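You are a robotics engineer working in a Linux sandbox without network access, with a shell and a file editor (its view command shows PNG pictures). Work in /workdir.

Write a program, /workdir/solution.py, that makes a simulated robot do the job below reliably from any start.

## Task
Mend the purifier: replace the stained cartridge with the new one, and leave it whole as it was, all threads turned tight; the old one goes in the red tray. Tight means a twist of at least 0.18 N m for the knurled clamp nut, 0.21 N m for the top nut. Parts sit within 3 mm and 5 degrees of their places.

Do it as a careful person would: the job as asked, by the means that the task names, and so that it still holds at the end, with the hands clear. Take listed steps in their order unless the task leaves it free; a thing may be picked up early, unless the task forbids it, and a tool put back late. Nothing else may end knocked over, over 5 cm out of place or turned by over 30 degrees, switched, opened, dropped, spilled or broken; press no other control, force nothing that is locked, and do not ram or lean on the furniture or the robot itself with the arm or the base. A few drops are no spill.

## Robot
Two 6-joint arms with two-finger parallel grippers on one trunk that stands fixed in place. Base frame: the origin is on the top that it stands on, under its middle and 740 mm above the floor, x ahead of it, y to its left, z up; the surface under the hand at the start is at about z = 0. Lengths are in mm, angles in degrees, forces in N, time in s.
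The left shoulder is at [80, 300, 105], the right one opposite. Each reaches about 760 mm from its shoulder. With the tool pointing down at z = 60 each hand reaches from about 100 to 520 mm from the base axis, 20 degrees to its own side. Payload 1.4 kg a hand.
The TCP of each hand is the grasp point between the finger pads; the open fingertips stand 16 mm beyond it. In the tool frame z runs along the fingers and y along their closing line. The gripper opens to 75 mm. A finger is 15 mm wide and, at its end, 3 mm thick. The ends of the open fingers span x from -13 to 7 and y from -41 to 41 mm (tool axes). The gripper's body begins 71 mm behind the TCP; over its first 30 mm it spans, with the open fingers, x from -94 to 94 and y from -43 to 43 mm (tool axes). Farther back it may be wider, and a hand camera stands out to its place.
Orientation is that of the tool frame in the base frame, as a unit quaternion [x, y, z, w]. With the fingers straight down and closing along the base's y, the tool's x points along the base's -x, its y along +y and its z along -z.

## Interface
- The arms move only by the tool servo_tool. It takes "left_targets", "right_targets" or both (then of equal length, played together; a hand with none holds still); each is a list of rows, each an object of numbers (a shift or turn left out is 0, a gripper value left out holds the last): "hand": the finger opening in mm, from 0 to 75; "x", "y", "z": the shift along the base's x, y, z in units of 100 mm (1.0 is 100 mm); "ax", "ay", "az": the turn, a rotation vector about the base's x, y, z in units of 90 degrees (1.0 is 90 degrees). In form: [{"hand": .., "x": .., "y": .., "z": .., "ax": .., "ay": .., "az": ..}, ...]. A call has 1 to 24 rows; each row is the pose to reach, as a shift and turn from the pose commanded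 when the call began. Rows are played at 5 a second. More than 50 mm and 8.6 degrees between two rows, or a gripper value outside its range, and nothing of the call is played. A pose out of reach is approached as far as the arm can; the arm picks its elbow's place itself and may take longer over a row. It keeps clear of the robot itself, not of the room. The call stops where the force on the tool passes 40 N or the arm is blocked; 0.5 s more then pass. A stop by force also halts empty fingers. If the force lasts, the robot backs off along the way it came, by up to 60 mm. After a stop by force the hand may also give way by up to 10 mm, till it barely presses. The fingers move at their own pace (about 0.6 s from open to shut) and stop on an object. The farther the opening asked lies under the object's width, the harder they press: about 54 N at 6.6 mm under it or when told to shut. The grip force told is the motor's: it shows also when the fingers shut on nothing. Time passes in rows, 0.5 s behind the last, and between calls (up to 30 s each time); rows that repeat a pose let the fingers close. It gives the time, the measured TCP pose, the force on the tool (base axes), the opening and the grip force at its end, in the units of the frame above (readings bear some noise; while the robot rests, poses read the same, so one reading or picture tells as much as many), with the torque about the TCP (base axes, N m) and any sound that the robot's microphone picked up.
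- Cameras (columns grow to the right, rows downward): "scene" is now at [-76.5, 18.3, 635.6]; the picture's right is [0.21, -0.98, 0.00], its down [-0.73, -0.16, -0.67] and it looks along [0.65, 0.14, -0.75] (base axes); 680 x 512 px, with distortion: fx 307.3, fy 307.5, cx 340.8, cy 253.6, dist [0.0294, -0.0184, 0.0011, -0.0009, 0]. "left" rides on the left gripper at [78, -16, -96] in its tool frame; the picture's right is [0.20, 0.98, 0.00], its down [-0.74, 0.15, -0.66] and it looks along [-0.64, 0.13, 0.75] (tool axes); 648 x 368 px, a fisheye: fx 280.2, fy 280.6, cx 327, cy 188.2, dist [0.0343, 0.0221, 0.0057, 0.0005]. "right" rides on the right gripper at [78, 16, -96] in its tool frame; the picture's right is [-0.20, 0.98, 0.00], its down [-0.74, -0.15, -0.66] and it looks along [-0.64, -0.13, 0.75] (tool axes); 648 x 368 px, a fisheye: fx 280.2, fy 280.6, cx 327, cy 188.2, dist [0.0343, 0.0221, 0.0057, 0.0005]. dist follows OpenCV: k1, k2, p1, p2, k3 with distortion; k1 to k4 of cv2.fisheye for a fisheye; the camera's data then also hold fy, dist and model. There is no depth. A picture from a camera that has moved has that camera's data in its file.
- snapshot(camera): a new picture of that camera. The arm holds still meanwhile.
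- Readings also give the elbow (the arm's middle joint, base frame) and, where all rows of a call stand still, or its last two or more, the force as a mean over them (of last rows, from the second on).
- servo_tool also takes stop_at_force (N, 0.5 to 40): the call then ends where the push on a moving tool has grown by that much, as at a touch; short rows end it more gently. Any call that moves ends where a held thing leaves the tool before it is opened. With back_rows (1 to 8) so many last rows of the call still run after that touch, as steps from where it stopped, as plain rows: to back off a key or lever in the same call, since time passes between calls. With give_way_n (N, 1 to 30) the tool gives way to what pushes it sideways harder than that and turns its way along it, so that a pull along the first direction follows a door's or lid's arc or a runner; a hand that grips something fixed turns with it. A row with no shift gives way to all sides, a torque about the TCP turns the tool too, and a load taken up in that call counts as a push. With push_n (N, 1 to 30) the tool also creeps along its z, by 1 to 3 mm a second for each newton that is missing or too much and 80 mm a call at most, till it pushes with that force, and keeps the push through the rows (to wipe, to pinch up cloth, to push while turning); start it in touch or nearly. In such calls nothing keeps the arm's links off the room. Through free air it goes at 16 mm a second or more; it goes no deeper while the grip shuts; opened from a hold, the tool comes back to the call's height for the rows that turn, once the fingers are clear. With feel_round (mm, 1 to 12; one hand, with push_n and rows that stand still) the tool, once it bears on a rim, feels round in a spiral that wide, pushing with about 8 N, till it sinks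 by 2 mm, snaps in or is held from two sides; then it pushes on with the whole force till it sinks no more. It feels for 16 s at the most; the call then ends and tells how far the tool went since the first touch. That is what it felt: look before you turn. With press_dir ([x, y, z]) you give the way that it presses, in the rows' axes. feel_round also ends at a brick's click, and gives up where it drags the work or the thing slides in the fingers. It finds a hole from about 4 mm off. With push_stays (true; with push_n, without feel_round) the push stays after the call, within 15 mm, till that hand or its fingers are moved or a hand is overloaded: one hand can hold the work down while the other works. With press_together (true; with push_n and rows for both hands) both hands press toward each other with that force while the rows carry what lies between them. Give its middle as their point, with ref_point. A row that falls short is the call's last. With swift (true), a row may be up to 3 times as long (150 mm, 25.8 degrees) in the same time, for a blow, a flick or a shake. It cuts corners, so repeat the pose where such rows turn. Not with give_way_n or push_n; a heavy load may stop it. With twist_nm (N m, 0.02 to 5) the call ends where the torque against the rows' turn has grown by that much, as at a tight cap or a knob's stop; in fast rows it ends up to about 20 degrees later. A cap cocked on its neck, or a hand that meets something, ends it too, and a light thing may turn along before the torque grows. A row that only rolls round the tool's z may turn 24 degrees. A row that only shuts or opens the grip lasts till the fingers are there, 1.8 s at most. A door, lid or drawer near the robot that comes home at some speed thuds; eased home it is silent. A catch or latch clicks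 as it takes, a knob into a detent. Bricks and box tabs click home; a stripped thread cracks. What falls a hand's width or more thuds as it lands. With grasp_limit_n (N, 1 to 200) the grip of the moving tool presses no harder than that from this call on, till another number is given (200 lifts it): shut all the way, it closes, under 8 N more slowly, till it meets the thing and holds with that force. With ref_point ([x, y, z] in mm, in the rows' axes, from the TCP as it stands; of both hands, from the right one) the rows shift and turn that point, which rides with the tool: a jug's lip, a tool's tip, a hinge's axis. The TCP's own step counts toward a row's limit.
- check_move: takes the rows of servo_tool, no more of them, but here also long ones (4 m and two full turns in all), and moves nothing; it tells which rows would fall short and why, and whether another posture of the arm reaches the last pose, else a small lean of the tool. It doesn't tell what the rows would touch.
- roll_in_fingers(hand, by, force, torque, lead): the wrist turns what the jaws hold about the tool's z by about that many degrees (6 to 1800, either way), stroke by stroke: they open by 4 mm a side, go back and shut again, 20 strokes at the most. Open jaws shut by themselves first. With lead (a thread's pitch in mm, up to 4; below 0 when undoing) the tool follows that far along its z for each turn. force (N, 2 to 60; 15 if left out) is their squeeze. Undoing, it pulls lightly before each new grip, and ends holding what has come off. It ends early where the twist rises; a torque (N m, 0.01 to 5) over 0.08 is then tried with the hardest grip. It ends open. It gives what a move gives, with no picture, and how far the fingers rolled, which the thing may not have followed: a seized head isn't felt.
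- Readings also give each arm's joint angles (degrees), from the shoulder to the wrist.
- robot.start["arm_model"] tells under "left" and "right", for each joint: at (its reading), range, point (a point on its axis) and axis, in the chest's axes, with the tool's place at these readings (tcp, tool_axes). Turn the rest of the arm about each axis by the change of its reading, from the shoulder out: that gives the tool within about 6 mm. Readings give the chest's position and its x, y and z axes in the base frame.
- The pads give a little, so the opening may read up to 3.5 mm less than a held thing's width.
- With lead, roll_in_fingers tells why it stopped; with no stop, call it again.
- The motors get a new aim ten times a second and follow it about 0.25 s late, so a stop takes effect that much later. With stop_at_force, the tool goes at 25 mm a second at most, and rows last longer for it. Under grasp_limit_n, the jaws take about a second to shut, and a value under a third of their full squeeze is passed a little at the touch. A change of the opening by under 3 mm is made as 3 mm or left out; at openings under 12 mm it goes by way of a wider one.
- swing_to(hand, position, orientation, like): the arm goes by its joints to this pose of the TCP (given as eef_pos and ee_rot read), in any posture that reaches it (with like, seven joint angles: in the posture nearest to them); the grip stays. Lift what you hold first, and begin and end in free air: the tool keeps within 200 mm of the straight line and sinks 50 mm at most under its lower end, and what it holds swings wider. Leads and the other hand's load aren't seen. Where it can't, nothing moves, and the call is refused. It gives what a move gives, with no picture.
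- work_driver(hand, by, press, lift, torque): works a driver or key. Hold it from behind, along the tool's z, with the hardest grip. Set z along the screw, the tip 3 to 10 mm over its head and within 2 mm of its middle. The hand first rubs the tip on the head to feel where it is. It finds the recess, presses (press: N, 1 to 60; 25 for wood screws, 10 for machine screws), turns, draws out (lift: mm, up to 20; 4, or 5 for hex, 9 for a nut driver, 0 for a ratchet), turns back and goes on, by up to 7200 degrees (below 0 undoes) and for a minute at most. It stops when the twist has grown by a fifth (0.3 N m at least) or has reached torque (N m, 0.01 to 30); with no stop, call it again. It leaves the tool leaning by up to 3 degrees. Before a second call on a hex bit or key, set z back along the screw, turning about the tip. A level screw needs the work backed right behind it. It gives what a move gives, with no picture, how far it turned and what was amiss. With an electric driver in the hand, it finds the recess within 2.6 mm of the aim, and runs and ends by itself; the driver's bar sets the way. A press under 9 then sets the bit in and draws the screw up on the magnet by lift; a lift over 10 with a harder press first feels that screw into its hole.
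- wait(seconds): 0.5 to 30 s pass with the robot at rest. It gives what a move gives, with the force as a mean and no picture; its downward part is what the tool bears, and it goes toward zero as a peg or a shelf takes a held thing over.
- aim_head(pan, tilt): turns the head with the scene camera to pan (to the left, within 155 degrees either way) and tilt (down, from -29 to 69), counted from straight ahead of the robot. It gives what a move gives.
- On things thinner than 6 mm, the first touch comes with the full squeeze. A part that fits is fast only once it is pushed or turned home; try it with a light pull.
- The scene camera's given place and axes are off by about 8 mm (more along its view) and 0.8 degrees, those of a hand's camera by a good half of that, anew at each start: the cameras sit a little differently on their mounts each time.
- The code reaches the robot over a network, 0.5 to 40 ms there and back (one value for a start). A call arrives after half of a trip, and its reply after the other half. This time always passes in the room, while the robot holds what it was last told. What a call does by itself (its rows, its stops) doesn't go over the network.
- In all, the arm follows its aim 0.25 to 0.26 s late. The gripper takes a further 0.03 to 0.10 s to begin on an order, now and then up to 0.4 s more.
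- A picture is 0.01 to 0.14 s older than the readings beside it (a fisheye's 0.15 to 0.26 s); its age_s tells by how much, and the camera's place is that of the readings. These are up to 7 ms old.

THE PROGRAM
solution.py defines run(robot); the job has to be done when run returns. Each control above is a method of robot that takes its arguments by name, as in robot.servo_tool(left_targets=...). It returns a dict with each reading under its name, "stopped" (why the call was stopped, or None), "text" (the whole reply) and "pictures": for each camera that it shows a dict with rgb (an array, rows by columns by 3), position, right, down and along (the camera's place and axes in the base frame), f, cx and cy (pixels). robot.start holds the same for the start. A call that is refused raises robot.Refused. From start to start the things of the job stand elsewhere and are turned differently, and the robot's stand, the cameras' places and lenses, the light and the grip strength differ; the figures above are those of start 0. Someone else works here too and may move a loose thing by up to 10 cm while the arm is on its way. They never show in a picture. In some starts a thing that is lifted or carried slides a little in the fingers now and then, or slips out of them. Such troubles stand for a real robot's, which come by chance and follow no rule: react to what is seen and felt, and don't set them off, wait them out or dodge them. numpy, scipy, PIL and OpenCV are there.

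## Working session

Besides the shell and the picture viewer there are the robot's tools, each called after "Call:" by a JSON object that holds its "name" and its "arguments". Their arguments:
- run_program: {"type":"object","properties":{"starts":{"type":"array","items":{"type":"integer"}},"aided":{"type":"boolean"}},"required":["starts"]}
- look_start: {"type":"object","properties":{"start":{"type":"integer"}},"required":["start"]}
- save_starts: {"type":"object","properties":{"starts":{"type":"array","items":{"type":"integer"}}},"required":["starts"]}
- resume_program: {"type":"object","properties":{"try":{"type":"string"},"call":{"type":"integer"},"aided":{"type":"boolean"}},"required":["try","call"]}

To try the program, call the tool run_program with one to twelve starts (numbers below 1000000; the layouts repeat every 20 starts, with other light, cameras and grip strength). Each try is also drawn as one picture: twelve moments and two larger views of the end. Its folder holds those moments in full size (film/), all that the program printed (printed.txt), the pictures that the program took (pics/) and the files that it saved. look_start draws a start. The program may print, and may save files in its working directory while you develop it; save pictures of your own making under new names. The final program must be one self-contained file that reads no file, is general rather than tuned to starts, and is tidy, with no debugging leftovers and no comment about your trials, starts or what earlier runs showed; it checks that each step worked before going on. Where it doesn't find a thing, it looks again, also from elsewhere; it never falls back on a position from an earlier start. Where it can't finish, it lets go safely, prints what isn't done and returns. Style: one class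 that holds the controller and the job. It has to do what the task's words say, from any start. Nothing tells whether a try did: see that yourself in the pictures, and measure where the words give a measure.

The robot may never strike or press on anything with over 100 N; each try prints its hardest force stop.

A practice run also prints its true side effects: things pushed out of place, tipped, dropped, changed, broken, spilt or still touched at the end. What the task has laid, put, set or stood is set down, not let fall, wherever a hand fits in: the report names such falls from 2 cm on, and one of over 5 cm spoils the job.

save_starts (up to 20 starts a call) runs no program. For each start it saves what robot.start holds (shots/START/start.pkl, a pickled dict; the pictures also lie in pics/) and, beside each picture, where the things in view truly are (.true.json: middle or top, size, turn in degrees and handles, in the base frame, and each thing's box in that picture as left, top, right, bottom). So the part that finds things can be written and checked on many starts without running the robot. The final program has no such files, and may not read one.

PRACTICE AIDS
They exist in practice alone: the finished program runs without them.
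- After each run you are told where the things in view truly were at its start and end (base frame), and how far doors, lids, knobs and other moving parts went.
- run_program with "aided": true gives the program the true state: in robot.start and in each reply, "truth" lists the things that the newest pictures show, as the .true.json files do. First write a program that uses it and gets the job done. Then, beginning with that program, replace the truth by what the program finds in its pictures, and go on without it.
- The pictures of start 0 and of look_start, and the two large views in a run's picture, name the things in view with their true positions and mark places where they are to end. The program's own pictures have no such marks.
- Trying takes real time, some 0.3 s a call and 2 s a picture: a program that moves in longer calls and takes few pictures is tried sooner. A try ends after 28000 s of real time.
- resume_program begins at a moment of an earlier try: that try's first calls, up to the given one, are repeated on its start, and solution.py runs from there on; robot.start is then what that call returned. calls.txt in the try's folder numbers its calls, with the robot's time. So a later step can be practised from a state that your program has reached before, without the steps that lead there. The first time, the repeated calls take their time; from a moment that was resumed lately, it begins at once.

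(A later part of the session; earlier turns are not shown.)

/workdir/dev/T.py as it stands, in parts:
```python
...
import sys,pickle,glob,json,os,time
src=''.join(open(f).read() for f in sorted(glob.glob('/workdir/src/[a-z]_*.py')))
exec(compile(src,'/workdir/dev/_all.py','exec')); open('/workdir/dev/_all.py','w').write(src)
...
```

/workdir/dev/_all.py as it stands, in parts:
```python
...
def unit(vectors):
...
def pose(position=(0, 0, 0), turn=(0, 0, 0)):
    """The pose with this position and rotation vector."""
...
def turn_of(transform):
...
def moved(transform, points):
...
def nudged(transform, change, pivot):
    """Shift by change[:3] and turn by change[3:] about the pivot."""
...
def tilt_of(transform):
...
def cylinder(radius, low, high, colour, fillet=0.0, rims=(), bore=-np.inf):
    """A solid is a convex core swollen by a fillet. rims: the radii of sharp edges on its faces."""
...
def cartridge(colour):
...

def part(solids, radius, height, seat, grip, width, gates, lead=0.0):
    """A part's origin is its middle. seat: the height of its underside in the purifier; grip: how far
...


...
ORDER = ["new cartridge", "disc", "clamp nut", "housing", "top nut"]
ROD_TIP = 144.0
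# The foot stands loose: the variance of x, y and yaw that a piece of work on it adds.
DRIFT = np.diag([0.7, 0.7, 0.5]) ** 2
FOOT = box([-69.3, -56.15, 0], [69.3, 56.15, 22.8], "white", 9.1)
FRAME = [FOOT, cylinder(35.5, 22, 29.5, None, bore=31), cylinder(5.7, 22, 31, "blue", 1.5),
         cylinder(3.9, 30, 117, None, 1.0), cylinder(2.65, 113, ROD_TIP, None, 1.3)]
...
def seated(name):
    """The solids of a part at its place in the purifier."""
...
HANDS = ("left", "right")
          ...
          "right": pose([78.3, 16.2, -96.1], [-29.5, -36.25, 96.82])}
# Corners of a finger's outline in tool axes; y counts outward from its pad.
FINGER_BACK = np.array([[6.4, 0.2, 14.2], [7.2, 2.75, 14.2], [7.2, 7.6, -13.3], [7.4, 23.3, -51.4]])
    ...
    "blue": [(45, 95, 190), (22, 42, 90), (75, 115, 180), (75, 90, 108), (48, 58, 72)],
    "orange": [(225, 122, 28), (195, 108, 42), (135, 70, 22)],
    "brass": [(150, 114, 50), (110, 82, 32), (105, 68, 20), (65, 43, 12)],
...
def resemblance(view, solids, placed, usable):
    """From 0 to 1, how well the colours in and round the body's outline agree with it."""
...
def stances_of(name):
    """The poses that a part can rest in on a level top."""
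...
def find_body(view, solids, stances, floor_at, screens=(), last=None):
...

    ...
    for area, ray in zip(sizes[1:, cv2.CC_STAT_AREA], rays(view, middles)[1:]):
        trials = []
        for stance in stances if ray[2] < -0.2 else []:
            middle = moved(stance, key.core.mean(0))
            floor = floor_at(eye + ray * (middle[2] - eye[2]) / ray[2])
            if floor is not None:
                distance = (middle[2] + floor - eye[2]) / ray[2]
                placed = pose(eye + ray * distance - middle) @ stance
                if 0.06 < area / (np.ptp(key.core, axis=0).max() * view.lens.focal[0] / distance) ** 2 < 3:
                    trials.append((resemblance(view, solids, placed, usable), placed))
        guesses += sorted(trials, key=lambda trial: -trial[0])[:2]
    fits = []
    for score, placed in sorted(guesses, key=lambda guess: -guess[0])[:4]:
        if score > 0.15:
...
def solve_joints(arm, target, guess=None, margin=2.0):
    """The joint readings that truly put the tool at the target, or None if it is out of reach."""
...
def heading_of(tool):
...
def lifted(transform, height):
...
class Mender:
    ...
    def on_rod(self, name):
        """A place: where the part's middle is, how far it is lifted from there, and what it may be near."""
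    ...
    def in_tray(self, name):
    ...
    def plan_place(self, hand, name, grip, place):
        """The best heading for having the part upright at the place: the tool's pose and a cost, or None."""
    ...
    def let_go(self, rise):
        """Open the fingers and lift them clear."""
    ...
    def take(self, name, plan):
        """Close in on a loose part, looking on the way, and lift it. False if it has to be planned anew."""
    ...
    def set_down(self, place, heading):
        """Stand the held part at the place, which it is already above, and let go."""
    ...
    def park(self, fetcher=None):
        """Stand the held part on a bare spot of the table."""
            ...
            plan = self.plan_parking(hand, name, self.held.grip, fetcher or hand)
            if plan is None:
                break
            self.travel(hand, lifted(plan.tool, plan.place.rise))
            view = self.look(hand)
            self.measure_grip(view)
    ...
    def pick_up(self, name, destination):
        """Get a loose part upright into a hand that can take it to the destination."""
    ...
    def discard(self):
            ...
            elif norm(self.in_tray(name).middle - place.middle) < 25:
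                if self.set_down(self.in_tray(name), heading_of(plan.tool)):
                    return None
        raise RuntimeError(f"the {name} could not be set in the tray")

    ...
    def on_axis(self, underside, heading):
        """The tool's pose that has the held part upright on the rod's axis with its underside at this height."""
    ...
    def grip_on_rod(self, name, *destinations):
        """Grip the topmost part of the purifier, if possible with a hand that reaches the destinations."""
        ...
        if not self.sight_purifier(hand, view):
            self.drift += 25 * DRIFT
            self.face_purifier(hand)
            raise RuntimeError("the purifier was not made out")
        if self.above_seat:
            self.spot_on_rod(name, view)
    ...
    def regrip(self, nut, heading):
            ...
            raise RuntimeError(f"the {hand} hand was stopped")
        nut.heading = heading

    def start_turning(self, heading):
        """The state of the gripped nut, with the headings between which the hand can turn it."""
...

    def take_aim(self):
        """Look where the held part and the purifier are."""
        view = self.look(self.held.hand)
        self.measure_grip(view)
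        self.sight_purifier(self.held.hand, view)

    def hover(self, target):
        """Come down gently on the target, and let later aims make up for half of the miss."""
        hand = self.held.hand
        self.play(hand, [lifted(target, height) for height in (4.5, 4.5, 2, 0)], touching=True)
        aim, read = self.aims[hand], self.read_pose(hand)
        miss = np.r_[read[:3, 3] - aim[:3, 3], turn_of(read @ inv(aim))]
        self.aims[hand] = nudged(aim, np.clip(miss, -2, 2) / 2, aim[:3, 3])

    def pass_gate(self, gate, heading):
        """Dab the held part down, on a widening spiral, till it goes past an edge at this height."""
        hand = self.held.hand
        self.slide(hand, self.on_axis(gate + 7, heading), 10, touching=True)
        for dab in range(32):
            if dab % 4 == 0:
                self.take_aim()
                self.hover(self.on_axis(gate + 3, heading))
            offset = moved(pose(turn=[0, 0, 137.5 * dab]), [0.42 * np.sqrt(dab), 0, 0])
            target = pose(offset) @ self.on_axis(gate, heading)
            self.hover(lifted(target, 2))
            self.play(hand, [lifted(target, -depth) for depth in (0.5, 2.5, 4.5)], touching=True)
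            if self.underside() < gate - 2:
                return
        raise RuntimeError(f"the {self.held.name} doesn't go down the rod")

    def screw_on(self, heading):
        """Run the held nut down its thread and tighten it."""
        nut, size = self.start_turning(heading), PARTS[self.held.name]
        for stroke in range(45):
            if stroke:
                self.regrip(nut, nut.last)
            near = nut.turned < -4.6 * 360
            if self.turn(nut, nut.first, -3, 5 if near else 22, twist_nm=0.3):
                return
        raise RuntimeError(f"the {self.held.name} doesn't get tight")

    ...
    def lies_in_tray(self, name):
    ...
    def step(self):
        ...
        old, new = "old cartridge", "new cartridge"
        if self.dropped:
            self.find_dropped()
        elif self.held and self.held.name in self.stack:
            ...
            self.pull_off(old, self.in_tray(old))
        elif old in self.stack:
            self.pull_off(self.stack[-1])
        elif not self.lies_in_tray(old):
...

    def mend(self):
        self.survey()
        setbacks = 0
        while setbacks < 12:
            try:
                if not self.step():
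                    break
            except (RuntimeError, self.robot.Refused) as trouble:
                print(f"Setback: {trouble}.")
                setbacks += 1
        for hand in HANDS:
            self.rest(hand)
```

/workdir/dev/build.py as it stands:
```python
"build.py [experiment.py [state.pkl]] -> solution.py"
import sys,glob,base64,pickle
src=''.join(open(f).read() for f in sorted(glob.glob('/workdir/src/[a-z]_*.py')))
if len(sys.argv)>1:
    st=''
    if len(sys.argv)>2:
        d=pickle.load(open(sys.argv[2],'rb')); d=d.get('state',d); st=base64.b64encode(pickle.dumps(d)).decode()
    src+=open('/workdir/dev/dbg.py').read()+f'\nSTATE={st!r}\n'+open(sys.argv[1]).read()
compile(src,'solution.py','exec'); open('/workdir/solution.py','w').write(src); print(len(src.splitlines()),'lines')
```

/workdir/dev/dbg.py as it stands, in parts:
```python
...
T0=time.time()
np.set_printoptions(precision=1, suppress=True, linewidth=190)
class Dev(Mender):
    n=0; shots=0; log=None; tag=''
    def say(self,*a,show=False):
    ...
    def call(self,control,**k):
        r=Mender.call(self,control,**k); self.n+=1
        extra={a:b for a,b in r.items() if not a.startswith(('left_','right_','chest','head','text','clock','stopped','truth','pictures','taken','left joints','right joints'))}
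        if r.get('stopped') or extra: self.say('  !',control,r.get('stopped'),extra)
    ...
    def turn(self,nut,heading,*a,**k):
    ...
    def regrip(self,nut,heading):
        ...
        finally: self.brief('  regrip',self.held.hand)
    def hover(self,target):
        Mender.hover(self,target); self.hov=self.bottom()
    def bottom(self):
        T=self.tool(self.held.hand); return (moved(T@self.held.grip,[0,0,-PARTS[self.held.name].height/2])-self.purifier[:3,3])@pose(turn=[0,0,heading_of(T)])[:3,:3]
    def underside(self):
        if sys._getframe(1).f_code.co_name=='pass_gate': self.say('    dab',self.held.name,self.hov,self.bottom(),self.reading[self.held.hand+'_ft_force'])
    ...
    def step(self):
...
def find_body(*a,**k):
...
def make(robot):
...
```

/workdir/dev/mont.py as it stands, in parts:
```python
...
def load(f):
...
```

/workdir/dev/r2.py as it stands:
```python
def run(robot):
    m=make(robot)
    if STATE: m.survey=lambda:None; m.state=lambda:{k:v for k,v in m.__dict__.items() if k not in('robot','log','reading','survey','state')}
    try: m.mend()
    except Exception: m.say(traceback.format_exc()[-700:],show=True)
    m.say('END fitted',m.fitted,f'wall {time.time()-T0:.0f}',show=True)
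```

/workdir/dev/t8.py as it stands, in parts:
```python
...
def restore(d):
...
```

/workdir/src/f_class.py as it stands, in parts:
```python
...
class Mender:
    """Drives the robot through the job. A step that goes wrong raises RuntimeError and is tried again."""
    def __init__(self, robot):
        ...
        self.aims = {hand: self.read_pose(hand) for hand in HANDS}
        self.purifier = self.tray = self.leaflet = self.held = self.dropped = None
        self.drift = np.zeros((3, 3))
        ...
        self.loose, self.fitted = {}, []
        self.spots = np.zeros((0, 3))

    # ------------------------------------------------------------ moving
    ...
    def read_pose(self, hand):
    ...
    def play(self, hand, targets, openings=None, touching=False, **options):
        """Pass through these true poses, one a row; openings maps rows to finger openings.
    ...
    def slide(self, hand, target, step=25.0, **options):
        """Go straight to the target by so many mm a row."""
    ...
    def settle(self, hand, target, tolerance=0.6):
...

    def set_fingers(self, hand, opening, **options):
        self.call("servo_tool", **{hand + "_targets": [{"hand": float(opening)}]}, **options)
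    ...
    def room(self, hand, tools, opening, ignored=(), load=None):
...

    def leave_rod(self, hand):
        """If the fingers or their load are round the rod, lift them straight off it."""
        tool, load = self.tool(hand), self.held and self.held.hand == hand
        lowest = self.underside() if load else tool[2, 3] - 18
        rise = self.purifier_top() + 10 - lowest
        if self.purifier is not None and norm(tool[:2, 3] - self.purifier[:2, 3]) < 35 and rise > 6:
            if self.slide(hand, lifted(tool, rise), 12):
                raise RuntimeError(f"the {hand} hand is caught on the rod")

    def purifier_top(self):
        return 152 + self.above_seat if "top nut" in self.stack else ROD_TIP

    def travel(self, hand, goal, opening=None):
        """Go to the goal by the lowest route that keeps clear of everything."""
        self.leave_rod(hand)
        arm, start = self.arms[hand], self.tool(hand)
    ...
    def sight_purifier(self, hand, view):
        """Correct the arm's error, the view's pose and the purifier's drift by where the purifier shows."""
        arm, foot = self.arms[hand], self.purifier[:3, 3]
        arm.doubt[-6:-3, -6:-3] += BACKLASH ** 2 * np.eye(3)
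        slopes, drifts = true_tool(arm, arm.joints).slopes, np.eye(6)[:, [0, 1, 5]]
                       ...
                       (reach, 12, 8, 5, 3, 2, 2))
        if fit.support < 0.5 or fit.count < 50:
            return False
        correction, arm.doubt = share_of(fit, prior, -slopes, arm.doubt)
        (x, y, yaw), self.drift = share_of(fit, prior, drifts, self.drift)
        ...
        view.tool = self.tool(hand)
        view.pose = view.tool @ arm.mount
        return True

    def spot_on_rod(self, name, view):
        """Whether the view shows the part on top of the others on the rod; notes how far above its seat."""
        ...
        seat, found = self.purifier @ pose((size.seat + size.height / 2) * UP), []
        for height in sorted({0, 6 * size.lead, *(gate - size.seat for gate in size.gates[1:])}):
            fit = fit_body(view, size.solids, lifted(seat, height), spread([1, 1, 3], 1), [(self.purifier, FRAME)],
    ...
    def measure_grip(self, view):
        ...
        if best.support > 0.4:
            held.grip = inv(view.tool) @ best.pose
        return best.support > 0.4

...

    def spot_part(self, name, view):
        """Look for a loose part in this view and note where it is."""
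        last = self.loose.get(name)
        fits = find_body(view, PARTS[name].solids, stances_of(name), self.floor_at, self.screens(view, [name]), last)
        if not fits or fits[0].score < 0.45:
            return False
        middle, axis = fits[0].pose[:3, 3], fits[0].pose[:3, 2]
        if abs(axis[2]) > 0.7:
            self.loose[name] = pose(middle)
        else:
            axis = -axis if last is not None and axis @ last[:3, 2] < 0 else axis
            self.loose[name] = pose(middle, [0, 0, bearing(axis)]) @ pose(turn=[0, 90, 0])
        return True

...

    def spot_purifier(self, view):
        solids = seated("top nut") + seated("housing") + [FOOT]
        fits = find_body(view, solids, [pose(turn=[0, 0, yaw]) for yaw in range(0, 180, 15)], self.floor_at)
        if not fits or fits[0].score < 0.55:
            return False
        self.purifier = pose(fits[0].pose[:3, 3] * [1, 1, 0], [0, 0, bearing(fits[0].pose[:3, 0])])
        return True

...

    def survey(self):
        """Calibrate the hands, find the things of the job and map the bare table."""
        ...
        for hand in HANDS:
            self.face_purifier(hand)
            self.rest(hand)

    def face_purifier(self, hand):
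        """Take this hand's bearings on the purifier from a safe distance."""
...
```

```bash
cd /workdir; cp -r src src_ctx3; python - <<'E'
import re
def sub(f,a,b,count=1):
    s=open(f).read(); assert s.count(a)>=1,(f,a); open(f,'w').write(s.replace(a,b,count))
def between(f,a,b,new):
    s=open(f).read(); i=s.index(a); j=s.index(b,i) if b else len(s); open(f,'w').write(s[:i]+new+s[j:])
B,C,D,F,G,H,I=['src/'+n+'.py' for n in 'b_things c_vision d_find f_class g_handle h_rod i_job'.split()]
between(B,'def part(','ORDER =','''def part(solids, radius, height, seat, grip, width, ledges=(), lead=0.0):
    """A part's origin is its middle. seat: the height of its underside in the purifier; grip: how far
    under its top it is gripped; width: what the fingers then read; ledges: other heights of its underside
    where it can rest on the rod; lead: the pitch of its thread."""
    return Record(solids=solids, radius=radius, height=height, seat=seat, grip=grip, width=width, ledges=ledges,
                  lead=lead)


PARTS = {
    "top nut": part([cylinder(16.45, -9, 9, "blue", 1.5)], 16, 18, 134, 4.5, 30.5, [140], lead=1.0),
    "housing": part([cylinder(29, -55, 55, "black", rims=(4, 29))], 29, 110, 24, 18, 57, [30, 38]),
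    "clamp nut": part([cylinder(13.15, -7, 7, "brass", rims=(4.2, 13.15))], 13, 14, 106, 2, 24, [113], lead=1.25),
    "disc": part([cylinder(20.1, -6.3, 6, "orange", rims=(4.7, 20.1))], 20, 12, 94, 0, 36.5, [102, 118]),
    "old cartridge": part(cartridge("table"), 21, 70, 24, 14, 38, [32]),
    "new cartridge": part(cartridge("white"), 21, 70, 24, 14, 38, [32]),
}
''')
sub(B,'ROD_TIP = 144.0\n','ROD_TIP = 144.0\nTHREAD_TURNS = 5.8\n# The twist, in N m, that both nuts are tightened with.\nTWIST = 0.3\n')
sub(B,'# Corners of a finger','# Half hidden by the fingers, a held part is fitted this much too near to the camera.\nHELD_DEPTH = 1.0\n# Corners of a finger')
sub(C,'(195, 108, 42), (135, 70, 22)]','(195, 108, 42), (135, 70, 22), (208, 120, 66)]')
# stances
between(D,'        trials = []\n','    fits = []\n','''        trials = []
        for stance in stances if ray[2] < -0.2 else []:
            middle = moved(stance, key.core.mean(0))
            floor = floor_at(eye + ray * (middle[2] - eye[2]) / ray[2])
            if floor is not None:
                distance = (middle[2] + floor - eye[2]) / ray[2]
                placed = pose(eye + ray * distance - middle) @ stance
                if 0.06 < area / (np.ptp(key.core, axis=0).max() * view.lens.focal[0] / distance) ** 2 < 3:
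                    trials.append((resemblance(view, solids, placed, usable), placed))
        trials.sort(key=lambda trial: -trial[0])
        guesses += trials[:2] + [trial for trial in trials[2:] if trial[1][2, 2] > 0.9][:1]
''')
sub(D,'key=lambda guess: -guess[0])[:4]','key=lambda guess: -guess[0])[:5]')
between(F,'    def spot_part(','        middle, axis =','''    def spot_part(self, name, view):
        """Look for a loose part in this view and note where it is."""
        size, last = PARTS[name], self.loose.get(name)
        fits = find_body(view, size.solids, stances_of(name), self.floor_at, self.screens(view, [name]), last)
        for fit in fits:
            if size.height < 2 * size.radius and abs(fit.pose[2, 2]) < 0.7:
                fit.score *= 0.7
            elif last is not None and norm(fit.pose[:3, 3] - last[:3, 3]) < 10 and fit.support > 0.5:
                fit.score += 0.15
        fits.sort(key=lambda fit: -fit.score)
        if not fits or fits[0].score < 0.45:
            return False
''')
between(F,'    def leave_rod(','    def purifier_top(','''    def leave_rod(self, hand):
        """If the fingers or their load are round the rod, lift them straight off it."""
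        for _ in range(4):
            tool = self.tool(hand)
            if self.purifier is None or norm(tool[:2, 3] - self.purifier[:2, 3]) > 35:
                return
            lowest = self.underside() if self.held and self.held.hand == hand else tool[2, 3] - 18
            rise = self.purifier_top() + 10 - lowest
            if rise < 6:
                return
            if self.slide(hand, lifted(tool, rise), 12):
                break
        raise RuntimeError(f"the {hand} hand is caught on the rod")

''')
sub(F,'''    def set_fingers(''','''    def trim(self, hand, axes=1):
        """Let the free hand's later aims make up for half of its present miss along and about these axes."""
        aim, read = self.aims[hand], self.read_pose(hand)
        miss = np.r_[read[:3, 3] - aim[:3, 3], turn_of(read @ inv(aim))]
        self.aims[hand] = nudged(aim, np.clip(miss, -2, 2) * axes / 2, aim[:3, 3])

    def set_fingers(''')
sub(F,'''        """Correct the arm's error, the view's pose and the purifier's drift by where the purifier shows."""''','''        """Correct the arm's error, the view's pose and the purifier's drift by where the purifier shows.

        Gives the number of edge points that agree, or 0 if it isn't made out."""''')
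sub(F,'''        if fit.support < 0.5 or fit.count < 50:
            return False
''','''        if fit.support < 0.5 or fit.count < (25 if fit.support > 0.7 and reach < 20 else 50):
            return 0
''')
sub(F,'''        view.pose = view.tool @ arm.mount
        return True''','''        view.pose = view.tool @ arm.mount
        return fit.count''')
sub(F,'''for height in sorted({0, 6 * size.lead, *(gate - size.seat for gate in size.gates[1:])}):''','''for height in (0, *np.subtract(size.ledges, size.seat)):''')
sub(F,'''            held.grip = inv(view.tool) @ best.pose
''','''            held.grip = inv(view.tool) @ pose(HELD_DEPTH * unit(best.pose[:3, 3] - view.pose[:3, 3])) @ best.pose
''')
between(F,'    def spot_purifier(','        if not fits or fits[0].score < 0.55','''    def spot_purifier(self, view):
        solids = [solid for name in self.stack[3:] for solid in seated(name)][::-1] + [FOOT]
        if "top nut" not in self.stack:
            solids = self.purifier_solids()
        stances = [pose(turn=[0, 0, yaw]) for yaw in range(0, 180, 15)]
        fits = find_body(view, solids, stances, lambda point: self.floor_at(point) and 2.0)
''')
sub(F,'''    def survey(self):''','''    def seek_purifier(self, hand):
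        """Find the purifier again when it isn't where it was."""
        self.seek("purifier", self.spot_purifier)
        self.drift = 200 * DRIFT
        self.face_purifier(hand)
        raise RuntimeError("the purifier was not where it was expected")

    def survey(self):''')
# handling
sub(G,'''            if plan is None:
                raise RuntimeError(f"no hand can get at the {name}")
            if self.take(name, plan):
                self.park(fetcher)''','''            if plan is None:
                self.seek_part(name)
            elif self.take(name, plan):
                self.park(fetcher)''')
sub(G,'''            if plan is None:
                raise RuntimeError(f"no hand can get at the {name}")
            if self.take(name, plan):
                if direct:''','''            if plan is None:
                self.seek_part(name)
            elif self.take(name, plan):
                if direct:''')
sub(G,'''                if self.set_down(self.in_tray(name), heading_of(plan.tool)):
                    return None
''','''                if self.set_down(self.in_tray(name), heading_of(plan.tool)):
                    return self.spot_part(name, self.look(hand)) or self.seek_part(name)
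''')
# rod
sub(H,'''            self.drift += 25 * DRIFT
            self.face_purifier(hand)
            raise RuntimeError("the purifier was not made out")
''','''            self.seek_purifier(hand)
''')
sub(H,'''        nut.heading = heading

''','''        self.trim(hand, np.eye(6)[2])
        nut.heading = heading

''')
between(H,'    def take_aim(',None,'''    def take_aim(self):
        """Look where the held part and the purifier are; how many of the purifier's edge points showed."""
        view = self.look(self.held.hand)
        self.measure_grip(view)
        return self.sight_purifier(self.held.hand, view)

    def bring_over_rod(self, name):
        """Fetch a loose part and hold it just above the rod; the hand's heading."""
        place = self.on_rod(name)
        self.pick_up(name, place)
        plan = self.plan_place(self.held.hand, name, self.held.grip, place)
        if plan is None:
            raise RuntimeError(f"the {name} sits badly in the fingers")
        hand, heading = plan.hand, heading_of(plan.tool)
        for back, aside in ((0, 0), (70, 70), (70, -70), (100, 0), (0, 70), (0, -70)):
            vantage = pose(moved(pose(turn=[0, 0, heading]), [-back, aside, place.rise])) @ plan.tool
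            in_reach = solve_joints(self.arms[hand], vantage, solve_joints(self.arms[hand], plan.tool)) is not None
            if not back and not aside or in_reach and self.room(hand, [vantage], 60, load=self.held)[0] > 12:
                self.travel(hand, vantage)
                if self.take_aim() >= 90:
                    break
        else:
            self.park()
            self.seek_purifier(hand)
        self.settle(hand, self.on_axis(ROD_TIP + 13, heading), 1.5)
        self.take_aim()
        for _ in range(2):
            self.play(hand, [self.on_axis(ROD_TIP + height, heading) for height in (11, 11, 8, 5)], touching=True)
            self.trim(hand)
        return heading

    def lower_on_rod(self, heading, rest):
        """Lower the held part till it bears at this height.

        Where it catches on an edge it is rubbed to and fro, which takes it over the rod's middle."""
        hand, rubs, looked_at = self.held.hand, 0, np.inf
        while rubs < 16 and (height := self.underside()) > rest - 6:
            self.play(hand, [self.on_axis(height - depth, heading) for depth in (3.5, 7)], touching=True)
            if self.underside() < height - 2:
                continue
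            if self.underside() < looked_at - 3 or rubs % 4 == 0:
                self.take_aim()
                looked_at = self.underside()
            if self.underside() < rest + 2:
                return
            pressed = self.on_axis(self.underside() - 5.5, heading)
            way = moved(pose(turn=[0, 0, heading + 112.5 * rubs]), [3.5 + rubs / 6, 0, 0])
            self.play(hand, [pose(share * way) @ pressed for share in (-0.5, -1, -0.5, 0, 0.5, 1, 0.5, 0)], touching=True)
            rubs += 1
        raise RuntimeError(f"the {self.held.name} doesn't go down the rod")

    def screw_on(self, heading, free_turns):
        """Run the held nut down its thread and tighten it, till it withstands the twist twice running."""
        nut, withstood = self.start_turning(heading), False
        for stroke in range(45):
            if stroke:
                self.regrip(nut, nut.last)
            before, slowly = nut.turned, withstood or nut.turned < -360 * free_turns
            end, pace = (max(nut.first, nut.heading - 110), 5) if slowly else (nut.first, 22)
            stopped = "torque" in (self.turn(nut, end, -3, pace, twist_nm=TWIST) or "")
            if stopped and withstood and before - nut.turned < 40:
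                return
            withstood = stopped
        raise RuntimeError(f"the {self.held.name} doesn't get tight")

    def put_on(self, name):
        """Bring a part down the rod to its seat, a nut screwed tight, and see that it is there."""
        size, fetched = PARTS[name], name not in self.stack
        self.retried = None if fetched else name
        heading = self.bring_over_rod(name) if fetched else self.grip_on_rod(name)
        hand = self.held.hand
        self.lower_on_rod(heading, size.seat + THREAD_TURNS * size.lead)
        self.stack += [name] if fetched else []
        self.above_seat, self.drift = self.underside() - size.seat, self.drift + DRIFT
        if size.lead:
            self.screw_on(heading, THREAD_TURNS - 1.2 if fetched else -1)
        self.let_go(self.purifier_top() + 22 - (size.seat + size.height - size.grip))
        view = self.look(hand)
        self.sight_purifier(hand, view)
        if not self.spot_on_rod(name, view) or abs(self.above_seat) > 2:
            raise RuntimeError(f"the {name} is not on its seat")
        self.above_seat = 0.0
        self.fitted.append(name)
''')
sub(F,'self.held = self.dropped = None','self.held = self.dropped = self.retried = None')
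sub(I,'''        elif old in self.stack:
''','''        elif old in self.stack or self.retried in self.stack[len(self.fitted):]:
''')
between(I,'    def mend(',None,'''    def mend(self):
        setbacks = 0
        while setbacks < MOST_SETBACKS:
            try:
                if not self.step():
                    break
            except (RuntimeError, self.robot.Refused) as trouble:
                print(f"Setback: {trouble}.")
                setbacks += 1
        self.finish()

    def finish(self):
        """Set down what is still held, take the hands clear and tell what is left undone."""
        try:
            if self.held and self.held.name not in self.stack:
                self.park()
        except (RuntimeError, self.robot.Refused) as trouble:
            print(f"Setback: {trouble}.")
        for hand in HANDS:
            try:
                if self.held and self.held.hand == hand:
                    if self.held.name not in self.stack:
                        self.slide(hand, lifted(self.tool(hand), -self.underside() - 3), 10, stop_at_force=8)
                    self.let_go(30)
                self.rest(hand)
            except (RuntimeError, self.robot.Refused) as trouble:
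                print(f"The {hand} hand is not clear: {trouble}.")
        undone = [f"the {name} is not fitted" for name in ORDER if name not in self.fitted]
        if not self.lies_in_tray("old cartridge"):
            undone.append("the old cartridge is not in the red tray")
        print("Not done: " + "; ".join(undone) + "." if undone else "The purifier is mended.")
''')
sub(I,'''        if self.dropped:
''','''        if not self.surveyed:
            self.survey()
        elif self.dropped:
''')
sub(F,'''        self.spots = np.zeros((0, 3))
''','''        self.spots, self.surveyed = np.zeros((0, 3)), False
''')
sub(F,'''            self.face_purifier(hand)
            self.rest(hand)
''','''            self.face_purifier(hand)
            self.rest(hand)
        self.surveyed = True
''')
sub(B,'THREAD_TURNS = 5.8\n','THREAD_TURNS = 5.8\nMOST_SETBACKS = 12\n')
open('src/j_run.py','w').write('''

def run(robot):
    Mender(robot).mend()
''')
# dev harness
X='dev/dbg.py'
between(X,'    def hover(','    def bottom(','')
between(X,'    def underside(','    def spot_on_rod(','''    def play(self,hand,targets,*a,**k):
        r=Mender.play(self,hand,targets,*a,**k); who=sys._getframe(1).f_code.co_name
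        if who in('lower_on_rod','bring_over_rod') and self.held:
            F=np.array(self.reading[hand+'_ft_force'])@pose(turn=[0,0,heading_of(self.tool(hand))])[:3,:3]
            self.say('    '+('hover' if who[0]=='b' else 'RUB' if len(targets)>3 else 'down'),self.held.name,self.bottom(),'F',F)
        return r
    def lower_on_rod(self,heading,rest):
        n=self.n; Mender.lower_on_rod(self,heading,rest); self.say('  GATE',self.held.name,rest,'calls',self.n-n,self.bottom())
''')
sub(X,"extra={a:b for a,b in r.items() if not a.startswith((","extra={a:b for a,b in r.items() if not a.startswith(('stops so far',")
sub(X,"class Dev(Mender):","MOST_SETBACKS=4\nclass Dev(Mender):")
open('dev/r2.py','w').write('''def run(robot):
    m=make(robot)
    try: m.mend()
    except Exception: m.say(traceback.format_exc()[-700:],show=True)
    m.say('END fitted',len(m.fitted),f'wall {time.time()-T0:.0f}',show=True)
''')
E
sed -n '/def survey/,/def face_purifier/p' src/f_class.py; cd dev; python build.py r2.py; python -c "import T"
```

```text
    def survey(self):
        """Calibrate the hands, find the things of the job and map the bare table."""
        self.call("aim_head", pan=0, tilt=52)
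        for hand in HANDS:
            self.slide(hand, pose([-70, 0, 25]) @ self.tool(hand), 35)
            self.travel(hand, self.lookout(hand))
            self.calibrate(hand)
        self.seek("purifier", self.spot_purifier)
        view = self.look("scene")
        self.leaflet = find_leaflet(view)
        grid = np.stack([*np.mgrid[60:561:10, -540:541:10], np.zeros((51, 109))], -1)
        bare = cv2.medianBlur(bare_table(view, grid)[0].astype(np.uint8), 3)
        margin = 10 * cv2.distanceTransform(np.pad(bare, 1), cv2.DIST_L2, 5)[1:-1, 1:-1]
        self.spots = grid[::2, ::2][margin[::2, ::2] >= 50]
        if not self.spot_tray(view):
            self.seek("red tray", self.spot_tray)
        if not self.spot_part("new cartridge", view):
            self.seek_part("new cartridge")
        for hand in HANDS:
            self.face_purifier(hand)
            self.rest(hand)
        self.surveyed = True

    def face_purifier(self, hand):
1662 lines
```

```bash
cd /workdir; cat > dev/ed.py <<'E'
def sub(f,a,b,count=1):
    s=open(f).read(); assert s.count(a)>=1,(f,a); open(f,'w').write(s.replace(a,b,count))
def between(f,a,b,new):
    s=open(f).read(); i=s.index(a); j=s.index(b,i) if b else len(s); open(f,'w').write(s[:i]+new+s[j:])
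A,B,C,D,E,F,G,H,I=['/workdir/src/'+n+'.py' for n in 'a_head b_things c_vision d_find e_arm f_class g_handle h_rod i_job'.split()]
X='/workdir/dev/dbg.py'
E
cd dev; python - <<'E'
from ed import *
sub(H,"(height := self.underside()) > rest - 6:","(height := self.underside()) > PARTS[self.held.name].seat - 6:")
sub(F,'''            self.slide(hand, pose([-70, 0, 25]) @ self.tool(hand), 35)
''','''            if self.tool(hand)[2, 3] < 150:
                self.slide(hand, pose([-70, 0, 25]) @ self.tool(hand), 35)
''')
E
cat > t10.py <<'E'
"re-run every logged spot_part offline"
from t8 import *
import T as TT
runs=sys.argv[1]; names=sys.argv[2].split(',')
for dd in sorted(glob.glob(f'/workdir/runs/{runs}')):
    k=0
    for l in open(dd+'/log.txt'):
        g=re.match(r'\[(\d+) t\d+\]\s+spot ([a-z ]+) (True|False)',l)
        if g and g[2] in names and k<5:
            k+=1
            d=pickle.load(open(f'{dd}/v{g[1]}.pkl','rb')); m,v=restore(d); name=g[2]; last=m.loose.get(name)
            ok=m.spot_part(name,v); fits=find_body(v,PARTS[name].solids,stances_of(name),m.floor_at,m.screens(v,[name]),last)
            print(dd[-11:],g[1],d['camera'],name,g[3],ok,(m.loose[name][:3,3]-last[:3,3]) if last is not None else '',round(tilt_of(m.loose[name])),[f'{x.score:.2f}/{x.support:.2f}' for x in fits],flush=True)
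E
python t10.py '016_*' disc
```

```text
/016_start0 201 left disc True True [ 1.03 -0.22  0.52] 0 ['0.88/0.94', '0.88/0.95', '0.71/0.43', '0.14/0.11']
/016_start0 205 left disc True True [ 0.29 -0.17 -0.36] 0 ['0.81/0.89', '0.81/0.89', '0.40/0.27', '0.17/0.15', '0.09/0.06']
/016_start0 313 left disc True True [0.1  0.8  0.61] 0 ['0.87/0.94', '0.87/0.94', '0.39/0.21']
/016_start0 317 left disc True True [-0.18 -0.34 -0.71] 0 ['0.70/0.97', '0.70/0.97', '0.27/0.23']
/016_start0 423 left disc True True [0.9  1.63 0.54] 0 ['0.87/0.93', '0.87/0.93', '0.38/0.25']
/016_start1 227 right disc True True [-1.28  0.69  0.26] 0 ['0.83/0.86', '0.83/0.86', '0.39/0.20']
/016_start1 231 right disc False True [ 0.68 -0.61 -0.25] 0 ['0.76/0.92', '0.76/0.94', '0.29/0.20']
/016_start1 234 scene disc True True [ 3.78 11.94  4.01] 0 ['0.65/0.92', '0.49/0.42', '0.46/0.32', '0.21/0.24', '0.14/0.47']
016_start11 216 left disc True True [-1.91  1.68 -0.82] 0 ['0.87/0.90', '0.87/0.89', '0.37/0.18']
016_start11 220 left disc True True [ 1.39 -0.88  0.94] 0 ['0.70/0.94', '0.70/0.93', '0.26/0.19']
016_start11 326 left disc True True [-0.82  0.37 -0.22] 0 ['0.85/0.92', '0.85/0.90', '0.41/0.24']
016_start11 329 left disc True True [ 0.63 -0.67  0.21] 0 ['0.67/0.94', '0.67/0.94', '0.26/0.21']
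016_start11 434 left disc True True [-1.34  0.95 -0.45] 0 ['0.86/0.92', '0.86/0.93', '0.37/0.22']
016_start13 248 right disc True True [ 0.4  -0.47  0.49] 0 ['0.79/0.97', '0.79/0.97', '0.37/0.23']
016_start13 252 right disc False True [-0.17  0.72 -0.34] 0 ['0.56/0.81', '0.56/0.81', '0.20/0.21']
016_start13 255 scene disc True True [-0.54  4.57 -0.01] 0 ['0.71/0.88', '0.71/0.86', '0.60/0.53', '0.59/0.53']
016_start13 257 right disc True True [-0.13 -3.39 -0.29] 0 ['0.79/0.97', '0.79/0.97', '0.36/0.23']
016_start13 263 right disc False True [ 0.24  0.42 -0.24] 0 ['0.53/0.76', '0.53/0.76', '0.16/0.15']
016_start16 241 left disc True True [0.29 0.26 0.36] 0 ['0.87/0.97', '0.87/0.97', '0.38/0.24', '0.19/0.36']
016_start16 245 left disc True True [-0.45 -0.85 -0.41] 0 ['0.72/0.98', '0.72/0.98', '0.37/0.65', '0.29/0.23', '0.12/0.26']
016_start16 349 left disc True True [ 0.01 -0.28 -2.1 ] 0 ['0.88/1.00', '0.88/1.00', '0.38/0.18']
016_start16 352 left disc True True [-0.69 -0.51 -0.06] 0 ['0.73/0.95', '0.72/0.94', '0.31/0.66', '0.29/0.23']
016_start16 456 left disc True True [ 1.35  0.92 -0.62] 0 ['0.88/0.95', '0.88/0.96', '0.41/0.24', '0.18/0.29', '0.12/0.27']
/016_start4 455 left disc True True [ 0.96 -4.15  1.67] 0 ['0.85/0.96', '0.85/0.96', '0.70/0.43']
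/016_start4 460 left disc True True [-0.14 -0.34 -0.33] 0 ['0.69/0.99', '0.69/0.99', '0.27/0.16']
/016_start6 208 left disc True True [ 2.13 -1.31 -0.84] 0 ['0.85/0.85', '0.85/0.85', '0.37/0.25']
/016_start6 211 left disc True True [ 0.89 -0.4  -0.19] 0 ['0.64/0.89', '0.64/0.89', '0.24/0.21']
/016_start6 316 left disc True True [-0.95 -0.31 -0.17] 0 ['0.86/0.82', '0.86/0.83', '0.38/0.20']
/016_start6 320 left disc True True [0.13 0.73 0.42] 0 ['0.64/0.88', '0.64/0.88', '0.30/0.23', '0.29/0.21', '0.21/0.18']
/016_start6 424 left disc True True [-1.54  1.53  0.04] 0 ['0.86/0.84', '0.86/0.84', '0.36/0.17']
/016_start9 241 left disc True True [0.94 0.83 0.54] 0 ['0.86/0.96', '0.86/0.96', '0.35/0.17', '0.11/0.26']
/016_start9 245 left disc True True [-0.59 -0.9  -0.22] 0 ['0.66/0.99', '0.66/0.99', '0.24/0.19']
/016_start9 352 left disc True True [-0.47 -0.68 -0.39] 0 ['0.87/0.97', '0.87/0.97', '0.40/0.23']
/016_start9 355 left disc True True [ 0.51  1.07 -0.5 ] 0 ['0.73/0.95', '0.73/0.95', '0.25/0.16', '0.19/0.33', '0.10/0.11']
/016_start9 462 left disc True True [ 0.21  0.18 -0.49] 0 ['0.87/0.96', '0.87/0.96', '0.42/0.25', '0.15/0.37', '0.12/0.28']
```

```bash
cd /workdir/dev; python build.py r2.py
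```

```text
1663 lines
```

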